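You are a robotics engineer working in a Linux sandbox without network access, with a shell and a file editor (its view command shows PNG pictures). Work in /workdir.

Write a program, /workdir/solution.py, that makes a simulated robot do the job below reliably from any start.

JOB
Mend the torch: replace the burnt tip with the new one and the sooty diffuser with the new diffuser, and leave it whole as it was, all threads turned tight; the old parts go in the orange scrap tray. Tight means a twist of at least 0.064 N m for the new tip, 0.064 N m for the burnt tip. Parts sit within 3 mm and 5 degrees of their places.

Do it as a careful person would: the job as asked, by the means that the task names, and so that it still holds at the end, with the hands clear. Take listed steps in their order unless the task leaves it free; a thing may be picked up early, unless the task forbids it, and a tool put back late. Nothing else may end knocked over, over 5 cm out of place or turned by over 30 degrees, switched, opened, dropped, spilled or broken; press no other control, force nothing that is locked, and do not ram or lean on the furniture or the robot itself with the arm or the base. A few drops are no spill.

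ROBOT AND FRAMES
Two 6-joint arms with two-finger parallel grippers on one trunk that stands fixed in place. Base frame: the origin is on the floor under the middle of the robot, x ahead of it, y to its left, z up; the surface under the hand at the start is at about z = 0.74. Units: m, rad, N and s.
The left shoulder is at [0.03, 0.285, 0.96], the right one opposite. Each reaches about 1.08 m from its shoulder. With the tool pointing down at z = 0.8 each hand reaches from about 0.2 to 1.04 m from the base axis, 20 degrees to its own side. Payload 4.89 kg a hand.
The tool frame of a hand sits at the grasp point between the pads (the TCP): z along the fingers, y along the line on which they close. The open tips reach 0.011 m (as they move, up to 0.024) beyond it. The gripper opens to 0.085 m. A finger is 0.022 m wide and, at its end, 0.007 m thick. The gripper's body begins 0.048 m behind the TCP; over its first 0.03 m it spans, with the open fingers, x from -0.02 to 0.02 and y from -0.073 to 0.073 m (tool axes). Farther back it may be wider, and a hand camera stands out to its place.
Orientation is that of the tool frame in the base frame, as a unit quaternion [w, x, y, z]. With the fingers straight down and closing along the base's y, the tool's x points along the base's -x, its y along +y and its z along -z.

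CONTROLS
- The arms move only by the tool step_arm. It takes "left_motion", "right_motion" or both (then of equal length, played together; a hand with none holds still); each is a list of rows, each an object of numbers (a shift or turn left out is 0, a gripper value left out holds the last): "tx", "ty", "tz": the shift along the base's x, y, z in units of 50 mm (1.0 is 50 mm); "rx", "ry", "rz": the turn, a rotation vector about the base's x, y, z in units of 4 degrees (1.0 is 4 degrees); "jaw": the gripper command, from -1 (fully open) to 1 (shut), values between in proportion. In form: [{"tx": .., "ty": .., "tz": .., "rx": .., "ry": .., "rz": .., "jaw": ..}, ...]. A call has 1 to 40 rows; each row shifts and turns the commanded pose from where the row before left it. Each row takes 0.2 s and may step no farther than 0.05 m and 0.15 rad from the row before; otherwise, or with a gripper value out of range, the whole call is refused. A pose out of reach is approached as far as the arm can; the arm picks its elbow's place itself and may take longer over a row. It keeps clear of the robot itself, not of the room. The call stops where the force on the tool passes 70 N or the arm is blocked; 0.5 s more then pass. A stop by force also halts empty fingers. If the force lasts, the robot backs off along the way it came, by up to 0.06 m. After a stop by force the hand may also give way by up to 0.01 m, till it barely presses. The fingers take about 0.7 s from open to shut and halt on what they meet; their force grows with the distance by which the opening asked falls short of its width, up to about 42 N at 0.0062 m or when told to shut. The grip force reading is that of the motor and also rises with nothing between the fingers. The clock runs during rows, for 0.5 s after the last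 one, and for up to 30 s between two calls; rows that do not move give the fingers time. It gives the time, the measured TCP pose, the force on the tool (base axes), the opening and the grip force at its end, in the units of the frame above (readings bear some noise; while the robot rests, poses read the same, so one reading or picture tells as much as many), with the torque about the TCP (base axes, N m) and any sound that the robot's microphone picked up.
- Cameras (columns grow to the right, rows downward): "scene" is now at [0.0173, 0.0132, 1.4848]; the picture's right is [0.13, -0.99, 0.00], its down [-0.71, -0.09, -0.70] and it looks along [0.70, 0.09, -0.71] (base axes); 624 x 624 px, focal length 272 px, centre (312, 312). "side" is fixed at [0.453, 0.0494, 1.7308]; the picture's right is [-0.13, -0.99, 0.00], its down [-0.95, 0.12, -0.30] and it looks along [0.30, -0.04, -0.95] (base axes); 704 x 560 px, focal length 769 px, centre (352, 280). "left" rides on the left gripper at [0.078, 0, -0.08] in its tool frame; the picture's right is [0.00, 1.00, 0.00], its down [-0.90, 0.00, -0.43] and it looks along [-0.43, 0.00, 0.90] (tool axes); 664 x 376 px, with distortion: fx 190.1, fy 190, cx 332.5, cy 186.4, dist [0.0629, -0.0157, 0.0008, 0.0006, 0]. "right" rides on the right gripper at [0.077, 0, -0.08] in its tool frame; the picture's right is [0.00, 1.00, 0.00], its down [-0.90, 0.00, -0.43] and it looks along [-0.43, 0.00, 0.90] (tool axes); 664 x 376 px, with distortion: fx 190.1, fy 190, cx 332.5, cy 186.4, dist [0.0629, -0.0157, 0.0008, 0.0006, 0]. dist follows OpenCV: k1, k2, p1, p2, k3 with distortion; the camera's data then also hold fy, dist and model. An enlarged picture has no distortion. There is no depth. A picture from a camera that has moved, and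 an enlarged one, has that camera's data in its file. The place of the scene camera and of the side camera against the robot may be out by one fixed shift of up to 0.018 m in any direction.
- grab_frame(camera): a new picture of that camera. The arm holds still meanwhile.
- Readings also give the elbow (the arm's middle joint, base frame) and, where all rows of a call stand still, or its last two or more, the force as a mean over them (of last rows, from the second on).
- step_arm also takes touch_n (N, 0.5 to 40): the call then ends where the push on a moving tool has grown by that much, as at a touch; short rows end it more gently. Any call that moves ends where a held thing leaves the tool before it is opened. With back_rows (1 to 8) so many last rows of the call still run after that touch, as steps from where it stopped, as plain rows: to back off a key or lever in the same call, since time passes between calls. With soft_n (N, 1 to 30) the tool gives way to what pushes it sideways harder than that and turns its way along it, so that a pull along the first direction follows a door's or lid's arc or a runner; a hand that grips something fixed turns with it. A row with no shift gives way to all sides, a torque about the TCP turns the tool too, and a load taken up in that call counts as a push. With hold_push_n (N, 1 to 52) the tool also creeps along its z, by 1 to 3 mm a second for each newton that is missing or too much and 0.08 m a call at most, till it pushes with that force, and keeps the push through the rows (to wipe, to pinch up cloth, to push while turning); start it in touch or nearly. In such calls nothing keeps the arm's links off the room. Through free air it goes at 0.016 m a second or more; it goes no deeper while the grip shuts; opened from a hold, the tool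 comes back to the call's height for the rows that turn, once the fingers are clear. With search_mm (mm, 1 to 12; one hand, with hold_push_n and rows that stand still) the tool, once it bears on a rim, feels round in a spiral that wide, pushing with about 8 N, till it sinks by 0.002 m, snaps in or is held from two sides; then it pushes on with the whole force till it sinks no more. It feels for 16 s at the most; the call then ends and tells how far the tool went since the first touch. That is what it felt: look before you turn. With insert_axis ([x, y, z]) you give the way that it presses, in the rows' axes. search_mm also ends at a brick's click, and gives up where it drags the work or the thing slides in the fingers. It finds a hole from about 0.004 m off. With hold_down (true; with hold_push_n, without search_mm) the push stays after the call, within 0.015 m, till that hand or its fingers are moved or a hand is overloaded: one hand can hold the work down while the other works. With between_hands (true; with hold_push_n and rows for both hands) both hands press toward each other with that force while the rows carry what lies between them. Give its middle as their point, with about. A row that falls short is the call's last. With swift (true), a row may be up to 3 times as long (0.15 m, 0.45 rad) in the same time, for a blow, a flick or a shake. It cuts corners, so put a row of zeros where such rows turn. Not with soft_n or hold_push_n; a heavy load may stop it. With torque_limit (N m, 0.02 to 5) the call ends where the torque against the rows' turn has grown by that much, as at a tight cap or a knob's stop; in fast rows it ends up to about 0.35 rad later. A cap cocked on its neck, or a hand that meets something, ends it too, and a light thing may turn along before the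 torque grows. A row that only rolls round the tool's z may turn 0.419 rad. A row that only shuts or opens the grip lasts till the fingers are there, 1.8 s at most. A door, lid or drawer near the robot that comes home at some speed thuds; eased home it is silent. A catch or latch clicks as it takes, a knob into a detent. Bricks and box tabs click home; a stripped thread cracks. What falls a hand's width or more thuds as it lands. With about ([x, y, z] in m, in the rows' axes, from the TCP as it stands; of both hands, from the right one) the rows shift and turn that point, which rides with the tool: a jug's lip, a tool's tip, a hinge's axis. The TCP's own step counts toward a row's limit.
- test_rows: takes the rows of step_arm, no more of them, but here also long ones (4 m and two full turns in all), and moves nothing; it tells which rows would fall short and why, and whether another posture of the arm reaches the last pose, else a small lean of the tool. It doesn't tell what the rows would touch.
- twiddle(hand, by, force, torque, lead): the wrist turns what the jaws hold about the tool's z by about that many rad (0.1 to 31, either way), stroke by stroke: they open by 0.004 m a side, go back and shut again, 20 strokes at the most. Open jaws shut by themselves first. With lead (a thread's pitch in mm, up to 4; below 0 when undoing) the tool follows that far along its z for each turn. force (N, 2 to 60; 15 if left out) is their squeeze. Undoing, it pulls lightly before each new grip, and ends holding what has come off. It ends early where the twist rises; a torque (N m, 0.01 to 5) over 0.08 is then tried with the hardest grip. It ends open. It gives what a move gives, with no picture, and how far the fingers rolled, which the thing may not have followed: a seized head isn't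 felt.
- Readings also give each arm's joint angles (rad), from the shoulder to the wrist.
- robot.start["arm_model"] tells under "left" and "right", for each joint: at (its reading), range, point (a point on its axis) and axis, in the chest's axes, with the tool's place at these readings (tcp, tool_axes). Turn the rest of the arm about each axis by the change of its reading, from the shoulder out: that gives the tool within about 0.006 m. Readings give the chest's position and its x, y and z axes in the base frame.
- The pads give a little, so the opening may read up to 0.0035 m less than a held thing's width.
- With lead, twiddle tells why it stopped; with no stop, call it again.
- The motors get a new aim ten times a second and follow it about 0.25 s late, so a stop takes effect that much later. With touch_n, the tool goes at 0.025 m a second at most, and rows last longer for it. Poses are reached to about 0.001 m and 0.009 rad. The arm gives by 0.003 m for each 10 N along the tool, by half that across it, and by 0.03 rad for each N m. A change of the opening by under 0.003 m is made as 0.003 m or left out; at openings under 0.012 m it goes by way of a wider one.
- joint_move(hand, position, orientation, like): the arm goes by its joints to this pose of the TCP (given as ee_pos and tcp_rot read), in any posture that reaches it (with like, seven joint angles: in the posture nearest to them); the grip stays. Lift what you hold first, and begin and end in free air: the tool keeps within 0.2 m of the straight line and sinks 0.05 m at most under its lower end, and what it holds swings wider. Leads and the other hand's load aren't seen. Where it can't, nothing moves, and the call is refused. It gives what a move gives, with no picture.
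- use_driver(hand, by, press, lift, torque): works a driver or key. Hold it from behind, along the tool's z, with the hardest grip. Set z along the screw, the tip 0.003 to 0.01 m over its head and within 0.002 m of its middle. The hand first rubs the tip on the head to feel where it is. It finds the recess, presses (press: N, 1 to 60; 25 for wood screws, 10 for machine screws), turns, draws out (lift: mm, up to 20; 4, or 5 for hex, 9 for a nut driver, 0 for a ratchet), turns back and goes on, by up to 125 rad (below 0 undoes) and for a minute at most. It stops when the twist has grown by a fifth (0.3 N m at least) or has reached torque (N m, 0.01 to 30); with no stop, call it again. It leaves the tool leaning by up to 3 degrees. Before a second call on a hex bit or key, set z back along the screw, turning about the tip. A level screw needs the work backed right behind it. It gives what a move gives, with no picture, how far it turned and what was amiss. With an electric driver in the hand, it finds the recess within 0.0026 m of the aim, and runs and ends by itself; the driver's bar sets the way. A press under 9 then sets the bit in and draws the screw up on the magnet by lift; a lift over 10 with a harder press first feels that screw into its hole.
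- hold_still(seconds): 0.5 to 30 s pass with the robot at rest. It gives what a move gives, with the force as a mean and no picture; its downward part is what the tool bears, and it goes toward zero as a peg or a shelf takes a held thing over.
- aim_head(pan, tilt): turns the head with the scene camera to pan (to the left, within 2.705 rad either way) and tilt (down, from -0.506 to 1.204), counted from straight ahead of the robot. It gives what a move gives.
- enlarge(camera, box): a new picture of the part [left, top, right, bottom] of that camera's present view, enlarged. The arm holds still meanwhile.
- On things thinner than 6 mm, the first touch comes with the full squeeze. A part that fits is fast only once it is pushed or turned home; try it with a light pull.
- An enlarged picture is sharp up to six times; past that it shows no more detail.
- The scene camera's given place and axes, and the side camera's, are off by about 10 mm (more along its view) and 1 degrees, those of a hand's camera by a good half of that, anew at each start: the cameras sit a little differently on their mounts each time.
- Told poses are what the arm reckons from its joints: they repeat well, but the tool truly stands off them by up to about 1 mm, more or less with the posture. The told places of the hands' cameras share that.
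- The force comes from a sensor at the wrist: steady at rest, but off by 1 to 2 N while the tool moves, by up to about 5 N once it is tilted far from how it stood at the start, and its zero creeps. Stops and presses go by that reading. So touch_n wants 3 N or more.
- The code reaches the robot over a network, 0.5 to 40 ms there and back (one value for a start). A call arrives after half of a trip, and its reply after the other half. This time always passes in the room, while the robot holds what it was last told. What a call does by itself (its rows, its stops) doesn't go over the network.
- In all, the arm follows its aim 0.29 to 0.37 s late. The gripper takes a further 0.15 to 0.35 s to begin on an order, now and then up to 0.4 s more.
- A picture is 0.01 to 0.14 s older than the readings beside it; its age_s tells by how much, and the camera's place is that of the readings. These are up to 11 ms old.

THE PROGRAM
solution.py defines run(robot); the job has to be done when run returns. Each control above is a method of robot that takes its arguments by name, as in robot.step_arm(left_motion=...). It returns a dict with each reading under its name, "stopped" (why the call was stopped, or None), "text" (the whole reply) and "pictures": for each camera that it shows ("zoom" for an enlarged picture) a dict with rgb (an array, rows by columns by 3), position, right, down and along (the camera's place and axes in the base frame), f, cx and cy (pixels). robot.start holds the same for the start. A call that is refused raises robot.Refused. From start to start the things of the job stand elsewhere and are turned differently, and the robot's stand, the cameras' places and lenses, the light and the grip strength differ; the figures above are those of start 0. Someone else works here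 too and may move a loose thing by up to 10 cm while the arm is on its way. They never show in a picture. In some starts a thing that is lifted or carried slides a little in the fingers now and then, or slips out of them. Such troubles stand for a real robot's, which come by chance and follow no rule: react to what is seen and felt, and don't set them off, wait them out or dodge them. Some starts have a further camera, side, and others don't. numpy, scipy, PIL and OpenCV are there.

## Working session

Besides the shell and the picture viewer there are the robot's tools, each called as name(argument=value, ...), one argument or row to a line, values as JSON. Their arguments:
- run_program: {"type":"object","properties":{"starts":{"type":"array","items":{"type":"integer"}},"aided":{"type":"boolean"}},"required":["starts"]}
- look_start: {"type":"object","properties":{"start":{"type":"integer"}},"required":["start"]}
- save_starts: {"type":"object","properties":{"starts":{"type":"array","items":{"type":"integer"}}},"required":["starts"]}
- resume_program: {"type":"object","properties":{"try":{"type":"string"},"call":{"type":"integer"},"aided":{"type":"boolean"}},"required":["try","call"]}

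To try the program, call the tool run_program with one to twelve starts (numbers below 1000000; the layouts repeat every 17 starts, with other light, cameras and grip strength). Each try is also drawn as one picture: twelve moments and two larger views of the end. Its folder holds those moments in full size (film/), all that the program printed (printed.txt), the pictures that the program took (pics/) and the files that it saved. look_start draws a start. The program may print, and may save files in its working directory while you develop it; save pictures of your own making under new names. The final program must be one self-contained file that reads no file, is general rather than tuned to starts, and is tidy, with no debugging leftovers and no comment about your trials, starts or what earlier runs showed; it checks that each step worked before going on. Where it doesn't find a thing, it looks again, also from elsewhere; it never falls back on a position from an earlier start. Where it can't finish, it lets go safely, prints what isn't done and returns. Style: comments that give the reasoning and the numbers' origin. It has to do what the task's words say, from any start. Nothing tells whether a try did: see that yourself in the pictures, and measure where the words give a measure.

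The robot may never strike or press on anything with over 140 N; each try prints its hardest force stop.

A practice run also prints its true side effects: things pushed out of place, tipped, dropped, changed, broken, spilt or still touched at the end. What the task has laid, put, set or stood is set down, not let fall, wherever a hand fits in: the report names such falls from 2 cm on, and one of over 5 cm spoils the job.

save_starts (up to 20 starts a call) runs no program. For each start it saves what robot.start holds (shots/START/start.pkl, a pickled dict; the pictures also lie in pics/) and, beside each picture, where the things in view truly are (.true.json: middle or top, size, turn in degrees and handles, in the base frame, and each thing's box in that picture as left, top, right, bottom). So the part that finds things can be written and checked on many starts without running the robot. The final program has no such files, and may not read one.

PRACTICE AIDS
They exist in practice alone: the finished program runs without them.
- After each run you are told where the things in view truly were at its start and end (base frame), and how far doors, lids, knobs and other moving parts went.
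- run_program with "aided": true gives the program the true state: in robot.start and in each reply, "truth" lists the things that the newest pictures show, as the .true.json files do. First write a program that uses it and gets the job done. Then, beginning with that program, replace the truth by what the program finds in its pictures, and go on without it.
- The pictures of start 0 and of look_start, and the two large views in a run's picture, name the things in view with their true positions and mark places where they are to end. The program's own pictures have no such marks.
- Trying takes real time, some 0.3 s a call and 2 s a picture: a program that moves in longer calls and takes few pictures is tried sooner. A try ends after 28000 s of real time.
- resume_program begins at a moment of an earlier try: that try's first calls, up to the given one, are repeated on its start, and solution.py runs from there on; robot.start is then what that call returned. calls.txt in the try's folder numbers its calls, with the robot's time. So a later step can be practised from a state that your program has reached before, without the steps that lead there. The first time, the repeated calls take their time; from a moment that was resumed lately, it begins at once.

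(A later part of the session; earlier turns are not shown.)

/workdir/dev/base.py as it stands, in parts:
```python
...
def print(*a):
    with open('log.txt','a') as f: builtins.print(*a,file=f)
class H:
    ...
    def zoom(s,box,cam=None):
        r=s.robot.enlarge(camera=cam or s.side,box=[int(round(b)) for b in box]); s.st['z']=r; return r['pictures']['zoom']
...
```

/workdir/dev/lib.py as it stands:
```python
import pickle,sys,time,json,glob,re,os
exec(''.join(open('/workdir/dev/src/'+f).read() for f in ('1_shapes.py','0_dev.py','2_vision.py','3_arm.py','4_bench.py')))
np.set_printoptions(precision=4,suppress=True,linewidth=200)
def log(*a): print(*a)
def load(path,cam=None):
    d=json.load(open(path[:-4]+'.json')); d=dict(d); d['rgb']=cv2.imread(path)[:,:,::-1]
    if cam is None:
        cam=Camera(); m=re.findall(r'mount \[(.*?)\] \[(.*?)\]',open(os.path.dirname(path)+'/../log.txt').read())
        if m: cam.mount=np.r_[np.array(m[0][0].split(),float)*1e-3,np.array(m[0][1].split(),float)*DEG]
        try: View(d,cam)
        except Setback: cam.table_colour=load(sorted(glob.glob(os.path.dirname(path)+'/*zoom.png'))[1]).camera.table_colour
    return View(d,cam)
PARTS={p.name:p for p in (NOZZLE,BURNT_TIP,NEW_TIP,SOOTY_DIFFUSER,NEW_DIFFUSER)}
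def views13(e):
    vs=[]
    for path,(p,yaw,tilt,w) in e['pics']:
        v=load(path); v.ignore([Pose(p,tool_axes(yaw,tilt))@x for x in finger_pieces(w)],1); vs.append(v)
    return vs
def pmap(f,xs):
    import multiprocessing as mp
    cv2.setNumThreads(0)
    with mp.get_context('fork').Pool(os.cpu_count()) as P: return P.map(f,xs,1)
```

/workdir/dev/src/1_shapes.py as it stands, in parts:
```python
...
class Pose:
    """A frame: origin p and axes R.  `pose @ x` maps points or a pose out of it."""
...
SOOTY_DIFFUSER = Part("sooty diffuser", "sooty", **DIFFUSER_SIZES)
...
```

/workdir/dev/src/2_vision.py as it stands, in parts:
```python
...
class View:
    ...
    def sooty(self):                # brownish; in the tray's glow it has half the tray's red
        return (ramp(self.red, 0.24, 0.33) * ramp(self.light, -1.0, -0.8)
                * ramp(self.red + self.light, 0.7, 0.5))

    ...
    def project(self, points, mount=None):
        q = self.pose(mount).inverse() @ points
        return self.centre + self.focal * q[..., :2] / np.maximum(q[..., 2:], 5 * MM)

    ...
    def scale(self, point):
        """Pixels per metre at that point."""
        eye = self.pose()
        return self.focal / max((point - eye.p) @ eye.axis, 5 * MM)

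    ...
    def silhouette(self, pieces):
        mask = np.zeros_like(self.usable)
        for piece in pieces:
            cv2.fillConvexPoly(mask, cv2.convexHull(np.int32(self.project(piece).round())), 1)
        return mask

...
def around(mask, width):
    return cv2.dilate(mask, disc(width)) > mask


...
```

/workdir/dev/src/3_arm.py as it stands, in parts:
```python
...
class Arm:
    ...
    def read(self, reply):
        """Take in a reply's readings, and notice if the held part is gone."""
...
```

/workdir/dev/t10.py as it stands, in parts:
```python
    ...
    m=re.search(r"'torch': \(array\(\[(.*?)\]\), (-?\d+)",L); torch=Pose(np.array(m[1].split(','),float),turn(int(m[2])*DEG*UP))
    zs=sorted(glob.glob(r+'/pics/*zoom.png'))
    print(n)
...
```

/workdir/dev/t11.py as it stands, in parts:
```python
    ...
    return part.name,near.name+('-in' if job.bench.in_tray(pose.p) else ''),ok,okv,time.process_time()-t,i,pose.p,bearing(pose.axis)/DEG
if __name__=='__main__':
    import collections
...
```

```bash
cd /workdir/dev; f(){ grep -E "STEP|SETBACK|XX|GRASP|PUT|$3" ../runs/016_start$1/log.txt | sed -n "$2" | sed -E 's/([0-9]\.[0-9]{4})[0-9]+/\1/g; s/ +/ /g' | cut -c1-150; }; echo 125; f 125 '/screw the new/,+22p' "locate2"; echo 135; f 135 '/screw the new/,+22p' locate2; echo 130; f 130 '/put the burnt/,/slip the new/p' locate2; echo 127; f 127 '/put the burnt/,/slip the new/p' zzz; echo 124; f 124 '/put the burnt/,$p' locate2 | head -50
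```

```text
125
[ 504.6 #191] STEP screw the new tip in
[ 512.8 #195] FIT 29 locate2 new tip [ 0.7963 -0.2974 0.7579] axis [0. 0. 1.] score 0.93 sharp 0.89 moved [ 0.4 -0.1 -0.5] [0. 0. 0.] vs truth [ 0.3 -
[ 512.8 #195] GRASP new tip [ 0.7963 -0.2974 0.7753] [-0.8802 0. ] 0.012 0.032 [ 0. 0. 16.8978]
[ 526.8 #203] XX DROP new tip [ 0.8242 -0.1499 0.9116]
[ 530.6 #205] SETBACK the new tip slipped out of the fingers 
[ 564.3 #222] FIT 34 locate2 new tip [ 0.8026 -0.1512 0.7459] axis [0.036 0.997 0.062] score 0.85 sharp 0.67 moved [ 0. -1. -0.3] [ 2.1 -3.6 0. ] vs t
[ 564.3 #222] GRASP new tip [ 0.8025 -0.1552 0.7682] [87.9309 30. ] 0.012 0.032 [ 7.3433 0. 20.8435]
[ 580.8 #231] XX DROP new tip [ 0.7601 -0.152 0.8801]
[ 584.8 #233] SETBACK the new tip slipped out of the fingers 
[ 601.2 #242] FIT 37 locate2 new tip [ 0.7827 -0.0723 0.7458] axis [-0.01 -1. -0.006] score 0.94 sharp 0.94 moved [0.1 0.4 0.4] [0.6 0.3 0. ] vs truth
[ 601.2 #242] GRASP new tip [ 0.7753 -0.0722 0.7654] [-0.5543 10. ] 0.037 0.0569 [-3.9407 0. 20.4465]
[ 619.3 #253] PUT new tip [ 0.6447 -0.0923 0.7669] [-27.5195 0. ]
[ 640.7 #264] FIT 40 locate2 new tip [ 0.6486 -0.0944 0.7458] axis [-0.479 -0.877 0.022] score 0.95 sharp 0.91 moved [0.1 1.5 0.3] [-7.4 -1.2 0. ] vs 
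[ 640.7 #264] GRASP new tip [ 0.6479 -0.0957 0.7655] [61.3633 0. ] 0.012 0.032 [-1.4996 0. 19.4303]
[ 656.7 #273] PUT new tip [ 0.6471 -0.0958 0.7656] [47.4805 0.9278]
[ 680.7 #284] FIT 43 locate2 new tip [ 0.6487 -0.0935 0.7455] axis [-0.677 -0.736 0.012] score 0.95 sharp 0.92 moved [0.4 1.1 0.6] [-5.4 -0.7 0. ] vs 
[ 680.7 #284] GRASP new tip [ 0.6477 -0.0946 0.7654] [47.4184 0. ] 0.012 0.032 [-1.4999 0. 19.4151]
[ 697.1 #294] PUT new tip [ 0.6476 -0.0953 0.7651] [47.4805 0.3919]
[ 721.4 #305] FIT 46 locate2 new tip [ 0.6479 -0.0934 0.7459] axis [-0.676 -0.737 0.01 ] score 0.95 sharp 0.92 moved [-0. -1.5 0.1] [ 6.6 -0.6 0. ] vs
[ 721.4 #305] GRASP new tip [ 0.6469 -0.0945 0.7654] [47.4497 0. ] 0.012 0.032 [-1.4999 0. 19.4127]
[ 739.2 #316] PUT new tip [ 0.6477 -0.0951 0.7656] [47.4805 0.8835]
[ 763.5 #327] FIT 49 locate2 new tip [ 0.6492 -0.0927 0.7452] axis [-0.678 -0.735 0.008] score 0.96 sharp 0.92 moved [ 0.7 -0.7 0.3] [ 6.7 -0.4 0. ] v
[ 763.5 #327] GRASP new tip [ 0.6482 -0.0938 0.7654] [47.3092 0. ] 0.012 0.032 [-1.5 0. 19.4091]
135
[ 632.3 #228] STEP screw the new tip in
[ 643.5 #232] FIT 45 locate2 new tip [ 0.7213 -0.0356 0.7681] axis [0. 0. 1.] score 0.93 sharp 0.86 moved [ 0.2 -0.5 0.1] [0. 0. 0.] vs truth [-0.7 -0
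[ 643.5 #232] GRASP new tip [ 0.7256 -0.0363 0.7869] [ -9.9209 -15. ] 0.012 0.032 [-0.647 0. 19.4073]
[ 659.0 #238] XX DROP new tip [ 0.5809 -0.0882 0.9427]
[ 663.3 #240] SETBACK the new tip slipped out of the fingers 
[ 676.2 #249] FIT 48 locate2 new tip [ 0.6109 -0.0774 0.7458] axis [ 0.915 0.403 -0.004] score 0.95 sharp 0.95 moved [-0.3 0.7 -0.1] [-5.7 0.2 0. ] vs
[ 676.2 #249] GRASP new tip [ 0.6153 -0.0755 0.7665] [23.7461 10. ] 0.012 0.032 [ 8.3698 0. 19.7781]
[ 691.9 #258] PUT new tip [ 0.508 -0.0697 0.7663] [-50.0707 10.2077]
[ 716.4 #269] FIT 51 locate2 new tip [ 0.5037 -0.0667 0.7459] axis [ 0.644 -0.765 -0.009] score 0.95 sharp 0.95 moved [-0.4 0.3 0.3] [-4.1 0.5 0. ] vs
[ 716.4 #269] GRASP new tip [ 0.5047 -0.0678 0.7649] [130.0907 0. ] 0.012 0.032 [-1.4999 0. 19.3843]
[ 730.7 #275] XX DROP new tip [ 0.5046 -0.1086 0.9429]
[ 737.2 #277] SETBACK the new tip slipped out of the fingers 
[ 750.3 #286] FIT 54 locate2 new tip [ 0.5068 -0.1051 0.7458] axis [-0.638 -0.77 0.006] score 0.95 sharp 0.91 moved [-0.3 -1.1 -0.4] [ 3.6 -0.4 0. ] v
[ 750.3 #286] GRASP new tip [ 0.5166 -0.0934 0.7623] [ 50.3515 -60. ] 0.012 0.032 [-6.8713 0. 21.5675]
[ 773.4 #297] PUT new tip [ 0.5163 -0.0558 0.7624] [ 39.9293 -59.5266]
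[ 800.1 #308] FIT 57 locate2 new tip [ 0.5035 -0.0648 0.7457] axis [-0.767 -0.642 0.008] score 0.95 sharp 0.93 moved [-0.2 0.1 0.1] [ 2.1 -0.5 0. ] vs
[ 800.1 #308] GRASP new tip [ 0.5024 -0.0658 0.765 ] [39.9237 0. ] 0.012 0.032 [-1.4999 0. 19.4103]
[ 817.5 #319] PUT new tip [ 0.5028 -0.0671 0.7642] [39.9293 0.342 ]
[ 840.8 #330] FIT 60 locate2 new tip [ 0.5044 -0.065 0.7454] axis [-0.772 -0.636 0.003] score 0.96 sharp 0.91 moved [ 0.1 -3.8 0.8] [14.5 -0.2 0. ] vs
[ 840.8 #330] GRASP new tip [ 0.5032 -0.0659 0.7649] [39.4752 0. ] 0.012 0.032 [-1.5 0. 19.4027]
[ 854.5 #338] PUT new tip [ 0.5031 -0.0668 0.7647] [39.9293 0.3731]
[ 877.9 #349] FIT 63 locate2 new tip [ 0.5044 -0.0651 0.7454] axis [-0.771 -0.637 0.008] score 0.95 sharp 0.94 moved [ 0.1 -0. 0.2] [ 2.4 -0.5 0. ] vs
[ 877.9 #349] GRASP new tip [ 0.5032 -0.0661 0.765 ] [39.5919 0. ] 0.012 0.032 [-1.5 0. 19.4098]
130
[ 279.5 #78] STEP put the burnt tip in the tray
[ 279.5 #78] XX DROP burnt tip [0.7106 0.1268 0.9572]
[ 286.7 #80] SETBACK the burnt tip slipped out of the fingers 
[ 305.8 #95] FIT 13 locate2 burnt tip [0.7148 0.1243 0.7628] axis [0. 0. 1.] score 0.89 sharp 0.86 moved [ 0.6 0. -0.3] [0. 0. 0.] vs truth [0.8 0.3 0
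[ 305.8 #95] GRASP burnt tip [0.7148 0.1243 0.78 ] [30.6767 0. ] 0.012 0.032 [ 0. 0. 16.8978]
[ 323.3 #106] PUT burnt tip [0.7029 0.1607 0.7795] [33.1879 0.0305]
[ 347.3 #119] FIT 16 locate2 burnt tip [0.7039 0.1613 0.7628] axis [0. 0. 1.] score 0.89 sharp 0.83 moved [-0.1 0.6 -0.3] [0. 0. 0.] vs truth [0.9 0.3
[ 347.3 #119] STEP lift the sooty diffuser off
[ 366.0 #129] STEP put the sooty diffuser in the tray
[ 368.8 #131] PUT sooty diffuser [0.7067 0.1214 0.7747] [30.7901 -0.1132]
[ 392.6 #144] FIT 19 locate2 sooty diffuser [0.7069 0.1222 0.7552] axis [0. 0. 1.] score 0.67 sharp 0.78 moved [ 0.4 -0.2 -0.3] [0. 0. 0.] vs truth [ 
[ 392.6 #144] STEP slip the new diffuser on
127
[ 290.9 #78] STEP put the burnt tip in the tray
[ 297.7 #80] PUT burnt tip [0.6191 0.1803 0.7793] [37.6417 -0.0449]
[ 297.7 #80] XX DROP burnt tip [0.6235 0.1741 0.8948]
[ 300.8 #82] SETBACK the burnt tip slipped out of the fingers 
[ 324.6 #97] GRASP burnt tip [0.6277 0.1682 0.7796] [36.588 0. ] 0.012 0.032 [ 0. 0. 16.8978]
[ 338.5 #105] PUT burnt tip [0.6184 0.1799 0.7797] [37.6482 -0.0727]
[ 363.2 #118] STEP lift the sooty diffuser off
[ 379.2 #127] XX DROP sooty diffuser [ 0.6845 -0.05 0.8987]
[ 383.6 #129] SETBACK the sooty diffuser slipped out of the fingers 
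[ 412.3 #144] STEP put the sooty diffuser in the tray
[ 415.2 #146] PUT sooty diffuser [0.644 0.1487 0.7749] [34.7844 -0.1327]
[ 415.2 #146] XX DROP sooty diffuser [0.6393 0.154 0.8919]
[ 418.7 #148] SETBACK the sooty diffuser slipped out of the fingers 
[ 436.7 #159] GRASP sooty diffuser [0.6338 0.1589 0.7744] [-9.2059 0. ] 0.0197 0.0397 [ 0. 0. 19.3338]
[ 451.4 #167] PUT sooty diffuser [0.6423 0.1477 0.7755] [34.7953 -0.2659]
[ 476.5 #180] STEP slip the new diffuser on
124
[ 290.3 #82] STEP put the burnt tip in the tray
[ 297.2 #84] PUT burnt tip [0.7392 0.1965 0.7795] [18.8348 0.8919]
[ 297.2 #84] XX DROP burnt tip [0.7311 0.1824 0.8948]
[ 300.4 #86] SETBACK the burnt tip slipped out of the fingers 
[ 318.4 #97] FIT 15 locate2 burnt tip [0.7344 0.1597 0.75 ] axis [ 0.543 -0.839 -0.027] score 0.66 sharp 0.71 moved [-0.2 -1.5 -0.4] [3.1 1.6 0. ] vs 
[ 318.4 #97] GRASP burnt tip [0.7352 0.1584 0.7693] [122.9344 0. ] 0.012 0.032 [-1.4994 -0. 19.3566]
[ 338.5 #106] PUT burnt tip [0.7492 0.1911 0.7685] [-86.8515 -1.6393]
[ 371.1 #119] FIT 18 locate2 burnt tip [0.7486 0.1919 0.7495] axis [-0.039 0.999 -0.022] score 0.71 sharp 0.84 moved [ 0.3 0.2 -0.1] [-2.3 1.3 0. ] vs
[ 371.1 #119] STEP lift the sooty diffuser off
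[ 390.1 #129] STEP put the sooty diffuser in the tray
[ 390.1 #129] XX DROP sooty diffuser [0.8004 0.0501 0.9234]
[ 393.2 #131] SETBACK the sooty diffuser slipped out of the fingers 
[ 424.8 #146] FIT 23 locate2 sooty diffuser [ 0.8104 -0.1011 0.751 ] axis [0. 0. 1.] score 0.12 sharp 0.85 moved [ 0.5 -0.1 0.3] [0. 0. 0.] vs truth [
[ 433.8 #152] FIT 25 locate2 sooty diffuser [ 0.8105 -0.1008 0.7508] axis [0. 0. 1.] score 0.35 sharp 0.82 moved [-0.3 1.5 0.1] [0. 0. 0.] vs truth [-
[ 433.8 #152] GRASP sooty diffuser [ 0.8105 -0.1008 0.77 ] [-16.4127 0. ] 0.0197 0.0397 [ 0. 0. 19.3338]
[ 446.1 #159] XX DROP sooty diffuser [ 0.8114 -0.1008 0.8014]
[ 449.0 #161] SETBACK the sooty diffuser slipped out of the fingers 
[ 475.9 #172] FIT 28 locate2 sooty diffuser [ 0.8103 -0.1061 0.7509] axis [0. 0. 1.] score 0.16 sharp 0.83 moved [-0.1 -0.1 0.2] [0. 0. 0.] vs truth [
[ 475.9 #172] GRASP sooty diffuser [ 0.8103 -0.1061 0.77 ] [-1.7798 0. ] 0.0197 0.0397 [ 0. 0. 19.3338]
[ 493.9 #181] PUT sooty diffuser [0.7286 0.156 0.7738] [32.0128 0.1098]
[ 517.5 #194] FIT 31 locate2 sooty diffuser [0.729 0.1566 0.7546] axis [0. 0. 1.] score 0.61 sharp 0.82 moved [ 0.3 -0. -0.1] [0. 0. 0.] vs truth [-0.
[ 517.5 #194] STEP slip the new diffuser on
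[ 526.7 #198] FIT 33 locate2 new diffuser [ 0.7074 -0.1686 0.7505] axis [0. 0. 1.] score 0.83 sharp 0.93 moved [ 0.1 -0.1 -0.2] [0. 0. 0.] vs truth [-
[ 526.7 #198] GRASP new diffuser [ 0.7074 -0.1686 0.77 ] [10.0974 0. ] 0.0197 0.0397 [ 0. 0. 19.3338]
[ 537.0 #204] XX DROP new diffuser [ 0.819 -0.0187 0.9116]
[ 541.3 #206] SETBACK the new diffuser slipped out of the fingers 
[ 575.6 #223] FIT 38 locate2 new diffuser [ 0.773 -0.1067 0.7498] axis [-0.893 -0.45 0.004] score 0.87 sharp 0.90 moved [-0.1 1.5 0. ] [15.3 -0.2 0. ]
[ 575.6 #223] GRASP new diffuser [ 0.7607 -0.1129 0.7673] [26.7166 30. ] 0.0197 0.0397 [-3.1217 0. 22.1933]
[ 582.7 #227] SETBACK the fingers met something beside the new diffuser 
[ 601.0 #234] FIT 41 locate2 new diffuser [ 0.773 -0.1067 0.7497] axis [-0.893 -0.449 0.007] score 0.89 sharp 0.88 moved [-0.1 1.7 -0.1] [15.3 -0.4 0.
[ 601.0 #234] GRASP new diffuser [ 0.7675 -0.1094 0.7651] [26.7077 0. ] 0.0197 0.0397 [-6.0999 0. 15.4255]
[ 612.5 #241] XX DROP new diffuser [ 0.7234 -0.0919 0.8908]
[ 615.8 #243] SETBACK the new diffuser slipped out of the fingers 
[ 630.2 #252] FIT 44 locate2 new diffuser [ 0.7427 -0.0917 0.7503] axis [-0.913 -0.407 -0.003] score 0.83 sharp 0.91 moved [-0.6 0.8 0.8] [-6. 0.1 0. 
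[ 630.2 #252] SETBACK the hand cannot get at the new diffuser 
[ 646.2 #258] FIT 46 locate2 new diffuser [ 0.7427 -0.0914 0.75 ] axis [-0.912 -0.41 -0.009] score 0.83 sharp 0.92 moved [-0.4 0.9 0.3] [-6.2 0.5 0. ]
[ 646.2 #258] SETBACK the hand cannot get at the new diffuser 
[ 662.4 #264] FIT 48 locate2 new diffuser [ 0.7426 -0.0916 0.7504] axis [-0.913 -0.407 -0.005] score 0.83 sharp 0.92 moved [-0.7 0.2 0.2] [-6. 0.3 0. 
[ 662.4 #264] SETBACK the hand cannot get at the new diffuser 
[ 678.5 #270] FIT 50 locate2 new diffuser [ 0.7428 -0.0915 0.7502] axis [-0.915 -0.404 -0.01 ] score 0.83 sharp 0.92 moved [-0.6 -2.7 0.7] [-17.8 0.6 
[ 678.5 #270] SETBACK the hand cannot get at the new diffuser 
[ 694.6 #276] FIT 52 locate2 new diffuser [ 0.7426 -0.0916 0.7504] axis [-0.914 -0.406 -0.004] score 0.83 sharp 0.93 moved [-0.8 1.2 0.6] [-6. 0.2 0. 
[ 694.6 #276] SETBACK the hand cannot get at the new diffuser 
```

```bash
cd /workdir/dev && for r in 116 126 128; do n=$(grep -m1 "sooty diffuser is nowhere" ../runs/016_start$r/log.txt | sed -E 's/.*#([0-9]+).*/\1/'); echo == $r $n; grep -B200 -m1 "sooty diffuser is nowhere" ../runs/016_start$r/log.txt | tac | sed '/FIND/q' | tac | grep -E "FIND|sightings|FIT" | sed -E 's/([0-9]\.[0-9]{3})[0-9]+/\1/g; s/ +/ /g; s/array//g; s/moved.*vs//' | cut -c1-170 | head -14; done; sed -n 125,135p ../runs/016_start128/calls.txt | cut -c1-100
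```

```text
== 116 174
[ 412.6 #132] FIND sooty diffuser [0.722 0.083 0.938]
[ 414.0 #134] sightings [([0.708, 0.099, 0.746]), ([0.794, 0.066 , 0.746]), ([ 0.740, -0.265 , 0.746])]
[ 418.1 #136] FIT 20 locate1 sooty diffuser [0.705 0.092 0.754] axis [-0.855 0.518 -0.031] score 0.44 sharp 0.33  truth [-29.9 53.5 -0.7]
[ 422.0 #138] FIT 21 locate2 sooty diffuser [0.703 0.098 0.748 ] axis [-0.73 0.682 0.044] score 0.40 sharp 0.29  truth [-31.2 59. -7. ]
[ 426.1 #140] FIT 22 locate1 sooty diffuser [0.784 0.085 0.749] axis [-0.612 0.791 0.015] score -0.01 sharp 0.46  truth [49.8 46.2 -5.3]
[ 431.4 #142] FIT 23 locate1 sooty diffuser [ 0.745 -0.240 0.747] axis [-0.397 -0.918 0.007] score 0.49 sharp 0.26  truth [ 10.3 -279.8 -7.4]
[ 435.4 #144] FIT 24 locate2 sooty diffuser [ 0.739 -0.244 0.753] axis [ 0.016 0.999 -0.04 ] score 0.43 sharp 0.18  truth [ 4.8 -283.5 -1.8]
[ 440.6 #146] sightings [([ 0.734, -0.245, 0.746])]
[ 447.1 #148] FIT 25 locate1 sooty diffuser [ 0.75 -0.253 0.747] axis [-0.878 0.478 -0.001] score 0.46 sharp 0.24  truth [ 15. -292. -7.5]
[ 450.6 #150] sightings [([0.708, 0.100, 0.746]), ([ 0.737, -0.266, 0.746])]
[ 459.0 #152] FIT 26 locate1 sooty diffuser [0.704 0.094 0.752] axis [-0.868 0.496 0.013] score 0.45 sharp 0.31  truth [-30.4 55.5 -2.7]
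[ 462.9 #154] FIT 27 locate2 sooty diffuser [0.704 0.097 0.747] axis [-0.669 0.743 -0.038] score 0.40 sharp 0.32  truth [-30.4 58.4 -7.3]
[ 467.8 #156] FIT 28 locate1 sooty diffuser [ 0.746 -0.244 0.748] axis [-0.62 -0.785 0.006] score 0.48 sharp 0.25  truth [ 11.9 -283.2 -6.2]
[ 470.8 #158] sightings [([ 0.745, -0.253, 0.746]), ([0.708 , 0.100, 0.746])]
== 126 233
[ 505.7 #187] FIND sooty diffuser [0.664 0.160 0.754]
[ 509.1 #189] FIT 33 locate1 sooty diffuser [0.666 0.159 0.753 ] axis [0. 0. 1.] score 0.18 sharp 0.88  truth [ 0.5 -1.1 -2. ]
[ 513.0 #191] FIT 34 locate2 sooty diffuser [0.665 0.160 0.754] axis [0. 0. 1.] score 0.11 sharp 0.79  truth [-0.9 -0.8 -0.5]
[ 515.6 #193] sightings [([ 0.654, -0.129, 0.747])]
[ 519.9 #195] FIT 35 locate1 sooty diffuser [ 0.641 -0.133 0.751] axis [-0.996 -0.084 -0.001] score 0.11 sharp 0.19  truth [ -24.3 -294.3 -3.7]
[ 526.6 #197] sightings [([ 0.648 , -0.131, 0.747])]
[ 533.4 #199] FIT 36 locate1 sooty diffuser [ 0.641 -0.133 0.750] axis [-0.997 -0.071 -0.004] score 0.11 sharp 0.22  truth [ -24.1 -294.6 -4.4]
[ 536.9 #201] sightings [([0.667, 0.158, 0.747]), ([0.690, 0.191, 0.747]), ([0.723, 0.2 , 0.747]), ([0.625, 0.180, 0.747]), ([ 0.650, -0.131, 0.747])]
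[ 540.5 #203] FIT 37 locate1 sooty diffuser [0.666 0.160 0.753] axis [0. 0. 1.] score 0.18 sharp 0.90  truth [ 0.5 -0.9 -1.9]
[ 544.4 #205] FIT 38 locate2 sooty diffuser [0.665 0.160 0.754] axis [0. 0. 1.] score 0.11 sharp 0.82  truth [-0.9 -0.7 -0.5]
[ 549.5 #207] FIT 39 locate1 sooty diffuser [0.693 0.186 0.753 ] axis [-0.604 -0.797 0.005] score 0.18 sharp 0.39  truth [27.7 25.1 -2. ]
[ 556.9 #209] FIT 40 locate1 sooty diffuser [0.741 0.224 0.752] axis [-0.951 0.308 -0.002] score 0.48 sharp 0.20  truth [75.9 63.8 -2.7]
[ 559.2 #211] FIT 41 locate1 sooty diffuser [0.633 0.169 0.748] axis [-0.367 -0.928 0.058] score 0.12 sharp 0.43  truth [-32.3 8.2 -6.3]
[ 563.1 #213] sightings [([ 0.648, -0.132, 0.747]), ([0.678, 0.177, 0.747])]
== 128 201
[ 441.8 #151] FIND sooty diffuser [0.720 0.095 0.909]
[ 444.2 #153] sightings [([ 0.687, -0.168, 0.746])]
[ 448.6 #155] FIT 20 locate1 sooty diffuser [ 0.692 -0.154 0.749] axis [-0.998 0.065 -0.021] score 0.37 sharp 0.31  truth [ 45.4 -413. -3.3]
[ 452.5 #157] FIT 21 locate2 sooty diffuser [ 0.692 -0.155 0.747 ] axis [-0.996 -0.084 0.017] score 0.44 sharp 0.18  truth [ 45.9 -414.1 -6. ]
[ 457.1 #159] sightings [([ 0.678 , -0.155, 0.746])]
[ 464.4 #161] FIT 22 locate1 sooty diffuser [ 0.698 -0.164 0.747] axis [-0.818 0.576 0.003] score 0.48 sharp 0.24  truth [ 51.2 -423. -5.4]
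[ 468.1 #163] sightings [([0.652, 0.207, 0.746])]
[ 471.7 #165] FIT 23 locate1 sooty diffuser [0.636 0.182 0.751] axis [-0.86 -0.51 -0.002] score 0.03 sharp 0.14  truth [-10.1 -76.8 -1.7]
[ 475.4 #167] sightings [([ 0.691, -0.163, 0.746])]
[ 482.9 #169] FIT 24 locate1 sooty diffuser [ 0.678 -0.153 0.748] axis [-0.953 0.304 -0.004] score 0.51 sharp 0.24  truth [ 31.6 -412. -4.8]
[ 487.0 #171] sightings []
[ 490.6 #173] sightings [([ 0.691, -0.147, 0.746])]
[ 496.6 #175] FIT 25 locate1 sooty diffuser [ 0.693 -0.169 0.749] axis [-0.383 0.924 0.011] score 0.46 sharp 0.24  truth [ 46.9 -428.6 -3.9]
[ 501.5 #177] sightings [([ 0.702, -0.160, 0.746]), ([0.763, 0.000, 0.746]), ([0.685, 0.178, 0.746]), ([ 0.794, -0.018, 0.746])]
125 380.3 s step_arm
126 382.6 s step_arm
127 383.8 s step_arm
128 392.2 s step_arm
129 396.9 s step_arm
130 398.4 s step_arm
131 398.4 s enlarge
132 405.8 s step_arm
133 405.8 s enlarge
134 409.7 s step_arm
135 409.8 s enlarge
```

```bash
cd /workdir/dev && cat > t12.py <<'EOF'
exec(open('lib.py').read())
def pic(run,call):
    d='/workdir/runs/%s/'%run; n=[int(l.split()[0]) for l in open(d+'calls.txt') if 'enlarge' in l].index(call)
    return sorted(glob.glob(d+'pics/*zoom.png'),key=lambda f:int(os.path.basename(f).split('_')[0]))[n]
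CASES=[('016_start116',134,(.735,.039,.755)),('016_start116',150,(.735,.039,.755)),('016_start116',158,(.735,.039,.755)),('016_start126',189,(.666,.161,.755)),('016_start126',191,(.666,.161,.755)),('016_start126',193,(.666,.161,.755)),('016_start128',151,(.647,.259,.753)),('016_start128',153,(.647,.259,.753)),('016_start124',146,(.81,-.101,.751)),('016_start124',172,(.81,-.106,.751))]
if __name__=='__main__':
  ims=[]
  for run,call,p in CASES:
    v=load(pic(run,call)); p=np.array(p); c=v.project(p); h=int(.04*v.scale(p))
    def crop(im): return cv2.resize(cv2.getRectSubPix(np.ascontiguousarray(im),(2*h,2*h),tuple(c)),(200,200),interpolation=cv2.INTER_NEAREST)
    m=v.silhouette([Pose(p)@x for x in SOOTY_DIFFUSER.pieces])>0
    print(run,call,*[np.percentile(x[m],(20,50,80)).round(2) for x in (v.red,v.warm,v.light)],'| around',*[np.percentile(x[around(np.uint8(m),h//4)],(10,50)).round(2) for x in (v.red,v.warm,v.light)],v.camera.table_colour)
    g=lambda x:cv2.cvtColor(np.uint8(np.clip(x,0,1)*255),cv2.COLOR_GRAY2BGR)
    ims.append(np.vstack([crop(np.uint8(255*(v.picture['rgb'][:,:,::-1]/255)**.6)),crop(g(v.sooty())),crop(g(v.red))]))
  cv2.imwrite('/tmp/b.png',np.hstack(ims))
EOF
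python3 t12.py
```

```text
016_start116 134 [0.53 0.67 0.82] [1.   1.25 1.53] [-0.98 -0.47 -0.25] | around [0.84 0.9 ] [1.59 1.77] [-0.61 -0.29] [-0.2029 -0.4503  4.4086]
016_start116 150 [0.49 0.62 0.77] [0.94 1.15 1.39] [-1.43 -0.37 -0.23] | around [0.8  0.85] [1.47 1.6 ] [-0.61 -0.25] [-0.2094 -0.4601  4.387 ]
016_start116 158 [0.56 0.77 0.9 ] [1.09 1.46 1.79] [-1.32 -0.64 -0.19] | around [0.81 0.91] [1.55 1.81] [-0.87 -0.13] [-0.2138 -0.4698  4.4199]
016_start126 189 [0.43 0.77 0.9 ] [0.9  1.48 1.86] [-1.1  -0.92 -0.16] | around [0.89 0.93] [1.86 2.02] [-0.45 -0.13] [-0.2133 -0.485   4.2453]
016_start126 191 [0.4  0.79 0.91] [0.82 1.49 1.91] [-1.25 -0.98 -0.28] | around [0.84 0.9 ] [1.65 1.86] [-0.73 -0.23] [-0.2068 -0.4592  4.4724]
016_start126 193 [0.55 0.67 0.81] [1.04 1.25 1.54] [-0.89 -0.47 -0.27] | around [0.86 0.89] [1.69 1.79] [-0.4  -0.23] [-0.2174 -0.465   4.4971]
016_start128 151 [0.43 0.58 0.76] [0.83 1.07 1.43] [-0.45 -0.26 -0.13] | around [0.74 0.84] [1.31 1.6 ] [-0.54 -0.18] [-0.193  -0.4417  4.4881]
016_start128 153 [0.4  0.58 0.74] [0.79 1.07 1.34] [-0.46 -0.19 -0.  ] | around [0.73 0.8 ] [1.31 1.46] [-0.74 -0.28] [-0.1984 -0.4527  4.3771]
016_start124 146 [0.19 0.29 0.36] [0.3  0.48 0.68] [-1.38 -0.98 -0.19] | around [-0.    0.02] [-0.    0.04] [-0.4   0.03] [-0.1539 -0.3905  4.4813]
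016_start124 172 [0.21 0.32 0.38] [0.34 0.52 0.73] [-1.36 -0.94 -0.19] | around [-0.01  0.01] [-0.01  0.02] [-0.43 -0.  ] [-0.1688 -0.4166  4.4726]
```

View /tmp/b.png

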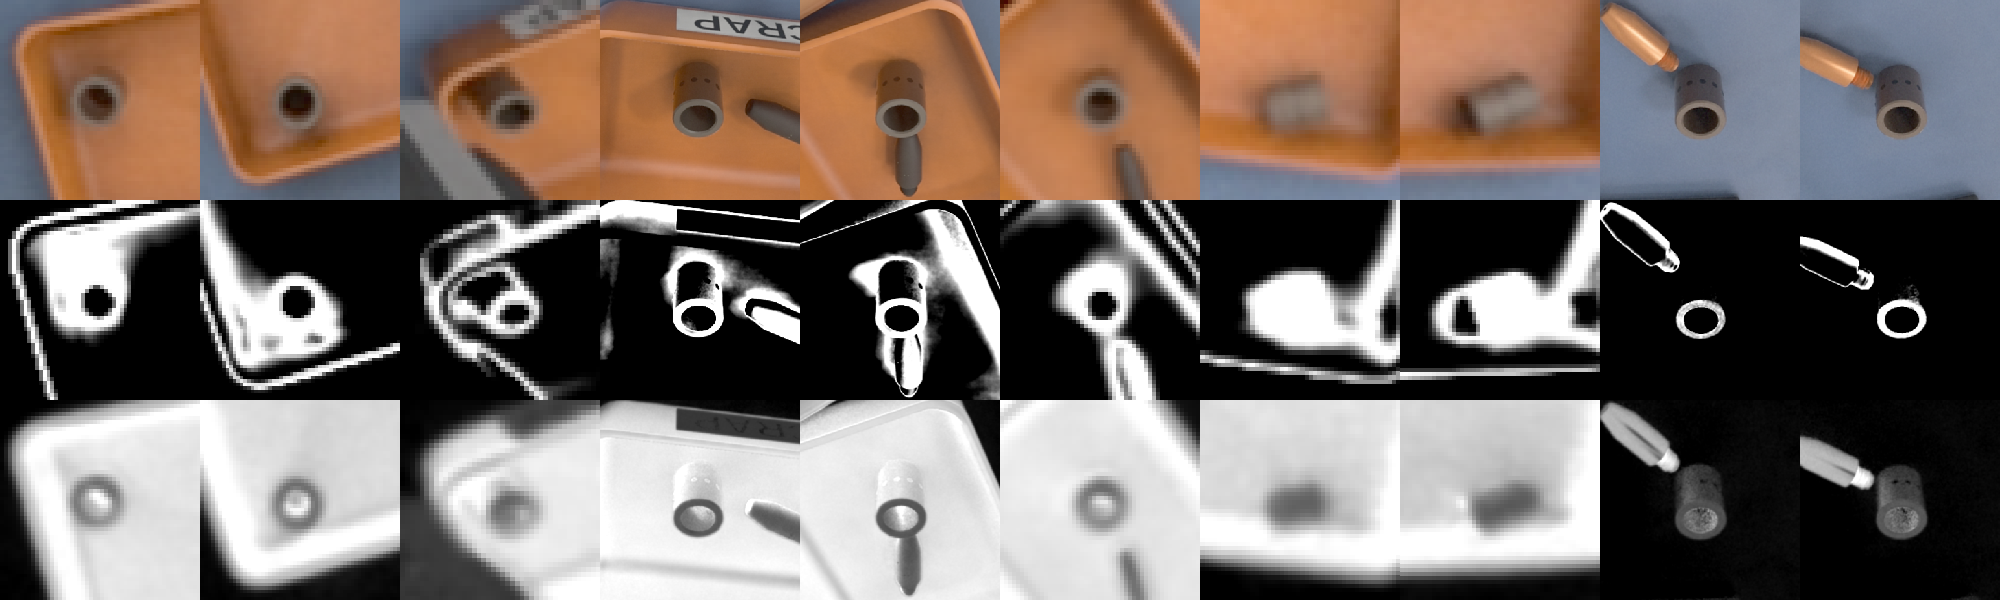

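```bash
cd /workdir/dev; wc -l src/*; cat build.sh; cat ed.py; cat src/1_shapes.py
```

```text
   31 src/0_dev.py
  228 src/1_shapes.py
  453 src/2_vision.py
  259 src/3_arm.py
  166 src/4_bench.py
  570 src/5_job.py
   12 src/9_dev.py
 1719 total
#!/bin/bash
# build.sh [final | extra.py]
cd /workdir/dev/src
if [ "$1" = final ]; then cat [1-8]_*.py | grep -v '# DEV$' > /workdir/solution.py
else cat 1_*.py 0_dev.py [2-8]_*.py ${1:+../$1} 9_dev.py > /workdir/solution.py; fi
python3 -c "import sys; sys.path.insert(0,'/workdir'); sys.dont_write_bytecode=True; import solution" && wc -l /workdir/solution.py
def sub(f,a,b,n=1):
    p='/workdir/dev/src/'+f; s=open(p).read()
    assert s.count(a)>=1 and (n==0 or s.count(a)==n),(f,s.count(a),a)
    open(p,'w').write(s.replace(a,b))
def between(f,a,b,new):
    p='/workdir/dev/src/'+f; s=open(p).read()
    assert s.count(a)==1,(f,s.count(a),a)
    i=s.index(a); j=s.index(b,i+1) if b else len(s)
    open(p,'w').write(s[:i]+new+s[j:])
S,V,A,B,J='1_shapes.py','2_vision.py','3_arm.py','4_bench.py','5_job.py'
"""Mend a welding torch: new diffuser, new tip, old parts into the scrap tray.

The order is the leaflet's, first backwards and then forwards: pull the nozzle off,
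unscrew the tip, lift the diffuser off its post; slip the new diffuser on, screw the
new tip in, press the nozzle on till it clicks.

Only the sizes and colours of the things are known beforehand.  Where they are is
found by laying their outlines over the pictures of a hand's camera, and every step
is checked in a new picture, so that a part that was moved or has slipped out of the
fingers is simply sought and taken up again, however it lies.
"""
import itertools

import cv2
import numpy as np
from scipy.spatial.transform import Rotation
from scipy.stats import siegelslopes

MM = 0.001
DEG = np.pi / 180
UP = np.array([0.0, 0.0, 1.0])
TABLE_ROUGHLY = 0.74        # from the robot's data; a touch on the nozzle refines it


class Setback(Exception):
    """A step did not work; it may after a new look."""


# ------------------------------------------------------------------------ geometry

def length(v):
    return np.linalg.norm(v, axis=-1)


def unit(v):
    return np.asarray(v) / np.maximum(length(v), 1e-12)[..., None]


def turn(rotation_vector):
    return Rotation.from_rotvec(rotation_vector).as_matrix()


def turn_between(before, after):
    return Rotation.from_matrix(after @ before.T).as_rotvec()


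def level(angle):
    """The horizontal direction at this angle from the base's x."""
    return np.array([np.cos(angle), np.sin(angle), 0.0])


def bearing(v):
    return np.arctan2(v[1], v[0])


def wrap(angle):
    return (angle + np.pi) % (2 * np.pi) - np.pi


def ramp(x, zero, one):
    """A soft threshold: 0 at `zero`, 1 at `one`."""
    return np.clip((x - zero) / (one - zero), 0, 1)


def at_height(point, z):
    return np.array([point[0], point[1], z])


def axes_along(z):
    """Axes with the given z and a horizontal y."""
    y = level(bearing(z) + np.pi / 2)
    return np.column_stack([np.cross(y, z), y, z])


def tool_axes(yaw, tilt=0.0):
    """The fingers close horizontally and the camera looks toward `yaw`.  A positive
    tilt swings the fingertips that way too, which brings the camera lower."""
    return turn(yaw * UP) @ turn([0, np.pi - tilt, 0])


class Pose:
    """A frame: origin p and axes R.  `pose @ x` maps points or a pose out of it."""

    def __init__(self, p, R=np.eye(3)):
        self.p, self.R = np.array(p, float), R
        self.axis = R[:, 2]

    def __matmul__(self, other):
        if isinstance(other, Pose):
            return Pose(self @ other.p, self.R @ other.R)
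        return self.p + np.asarray(other) @ self.R.T

    def inverse(self):
        return Pose(-self.p @ self.R, self.R.T)

    def shifted(self, by):
        return Pose(self.p + by, self.R)


def circle(z, radius, count=72):
    angles = np.linspace(0, 2 * np.pi, count, endpoint=False)
    return np.column_stack([radius * np.cos(angles), radius * np.sin(angles), np.full(count, z)])


def lattice(xs, ys, zs):
    """All points with these coordinates, which are in mm."""
    return np.array(list(itertools.product(xs, ys, zs))) * MM


class Solid:
    """A box, or a cylinder about its own z, that the hands have to keep clear of."""

    def __init__(self, pose, half, is_round=False):
        self.pose, self.half, self.is_round = pose, np.array(half, float), is_round

    def placed(self, pose):
        return Solid(pose @ self.pose, self.half, self.is_round)

    def distance(self, points):
        """From the points to the surface; negative inside."""
        q = np.abs((points - self.pose.p) @ self.pose.R)
        if self.is_round:
            q = np.column_stack([length(q[:, :2]), q[:, 2]]) - self.half[1:]
        else:
            q = q - self.half
        return length(np.maximum(q, 0)) + np.minimum(q.max(axis=1), 0)

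    def corners(self):
        if self.is_round:
            radius, end = self.half[1:]
            return self.pose @ np.vstack([circle(-end, radius, 16), circle(end, radius, 16)])
        return self.pose @ (np.array(list(itertools.product((-1, 1), repeat=3))) * self.half)


def box(low, high):
    """The box between two corners given in mm."""
    low, high = np.array(low) * MM, np.array(high) * MM
    return Solid(Pose((low + high) / 2), (high - low) / 2)


def rod(start, end, radius):
    """The cylinder between two points given in mm."""
    start, end, radius = np.array(start) * MM, np.array(end) * MM, radius * MM
    return Solid(Pose((start + end) / 2, axes_along(unit(end - start))),
                 (radius, radius, length(end - start) / 2), is_round=True)


# -------------------------------------------------------------------------- things
# All sizes are in mm and were measured in enlarged pictures from several sides.

class Shape:
    """A thing: its colour (a method of View), the solids that it fills, convex pieces
    (sets of points) whose union gives its outline, and the mouths of its bore."""

    def __init__(self, name, colour, solids, pieces=None, mouths=()):
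        self.name, self.colour, self.solids, self.mouths = name, colour, solids, mouths
        self.pieces = pieces or [solid.corners() for solid in solids]


class Part(Shape):
    """A turned part of the torch.  Its frame sits in its middle, with z from foot to top.

    profiles: (height over the foot, radius) along each convex piece
    bore:     radii of the bore at the foot and at the top
    seat:     height of the foot over the table when the part is in its place
    entry:    height of the foot at which it is just free of the rest of the torch
    bare:     how much of a standing part stays below the fingertips
    waist:    where a lying part is gripped, so that the fingers clear the table
              when it is stood up
    """

    def __init__(self, name, colour, profiles, bore, seat, entry, bare, waist):
        rings = np.vstack(profiles) * MM
        self.length, self.radius = rings.max(axis=0)
        self.seat, self.entry, self.bare, self.waist = np.array([seat, entry, bare, waist]) * MM
        end = self.length / 2
        super().__init__(
            name, colour, [Solid(Pose((0, 0, 0)), (self.radius, self.radius, end), is_round=True)],
            [np.vstack([circle(z * MM - end, r * MM) for z, r in piece]) for piece in profiles],
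            [circle(z, r * MM) for z, r in zip((-end, end), bore)])
        self.foot = -end * UP
        self.reversible = len(set(bore)) == 1       # both ends are alike
        self.skin = np.vstack([circle(z - end, np.interp(z, *rings.T), 12)
                               for z in np.linspace(0, self.length, 9)])


# The tip: a threaded stub of 9 mm, then the body and its cone.
TIP_SIZES = dict(profiles=[[(0, 3.2), (2, 3.8), (9, 3.8)], [(9, 6), (27, 6), (37, 3.45)]],
                 bore=(), seat=116, entry=125, bare=11, waist=20)
DIFFUSER_SIZES = dict(profiles=[[(0, 9.4), (0.5, 9.85), (21.8, 9.85)]],
                      bore=(6.8, 6.8), seat=101, entry=125, bare=6, waist=17)
NOZZLE = Part("nozzle", "copper", profiles=[[(0, 13.7), (49, 13.7), (72, 11.25)]],
              bore=(11.2, 8.5), seat=85, entry=153, bare=22, waist=32)
BURNT_TIP = Part("burnt tip", "black", **TIP_SIZES)
NEW_TIP = Part("new tip", "copper", **TIP_SIZES)
SOOTY_DIFFUSER = Part("sooty diffuser", "sooty", **DIFFUSER_SIZES)
NEW_DIFFUSER = Part("new diffuser", "white", **DIFFUSER_SIZES)
TWINS = {BURNT_TIP: NEW_TIP, NEW_TIP: BURNT_TIP, SOOTY_DIFFUSER: NEW_DIFFUSER, NEW_DIFFUSER: SOOTY_DIFFUSER}

# The torch's frame lies on the table under the nozzle, with x toward the yellow bracket.
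PLATE_TOP = 10 * MM
PLATE = Shape("plate", "foreign", [box((-34, -40, 0), (100, 40, 10))])
BRACKET_MIDDLE = np.array([69, 0, 32]) * MM
TORCH = Shape("torch", "yellow", [
    box((35, -22, 10), (92, 22, 28)), box((50, -22, 28), (90, 22, 54)),     # bracket
    rod((52, 0, 34), (40, 0, 46), 16), rod((45, 0, 40), (0, 0, 70), 10),    # neck
    rod((0, 0, 70), (0, 0, 85), 13.7), rod((0, 0, 85), (0, 0, 101), 10.7),  # insulator
    rod((0, 0, 101), (0, 0, 125), 6.5)])                                    # brass post

# A drilled block that is bolted to the table by two ears.
BLOCK = Shape("block", "black", [box((-40, -14, 0), (40, 14, 16)), box((-62, -12, 0), (62, 12, 4))])

TRAY_FLOOR = 4 * MM
TRAY_INSIDE = box((-64, -44, 0), (64, 44, 30))
TRAY = Shape("tray", "orange",
             [box((-70, -50, 0), (70, -42, 30)), box((-70, 42, 0), (70, 50, 30)),
              box((-70, -50, 0), (-62, 50, 30)), box((62, -50, 0), (70, 50, 30))],
             [np.vstack([circle(z * MM, radius * MM, 24) + (x * MM, y * MM, 0)
                         for z, radius in ((0, 6), (30, 11)) for x in (-59, 59) for y in (-39, 39)])])

# The leaflet is a tent card whose A3 face leans back by 30 degrees.  Its frame lies in
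# the middle of its lower edge, with x toward the back.
LEAFLET_WIDTH = 420 * MM
LEAFLET = Shape("leaflet", "white", [
    box((0, -211, 0), (6, 211, 304)).placed(Pose((0, 0, 0), turn([0, 30 * DEG, 0]))),
    box((80, -211, 0), (195, 211, 130)), box((150, -211, 130), (175, 211, 260))])
```

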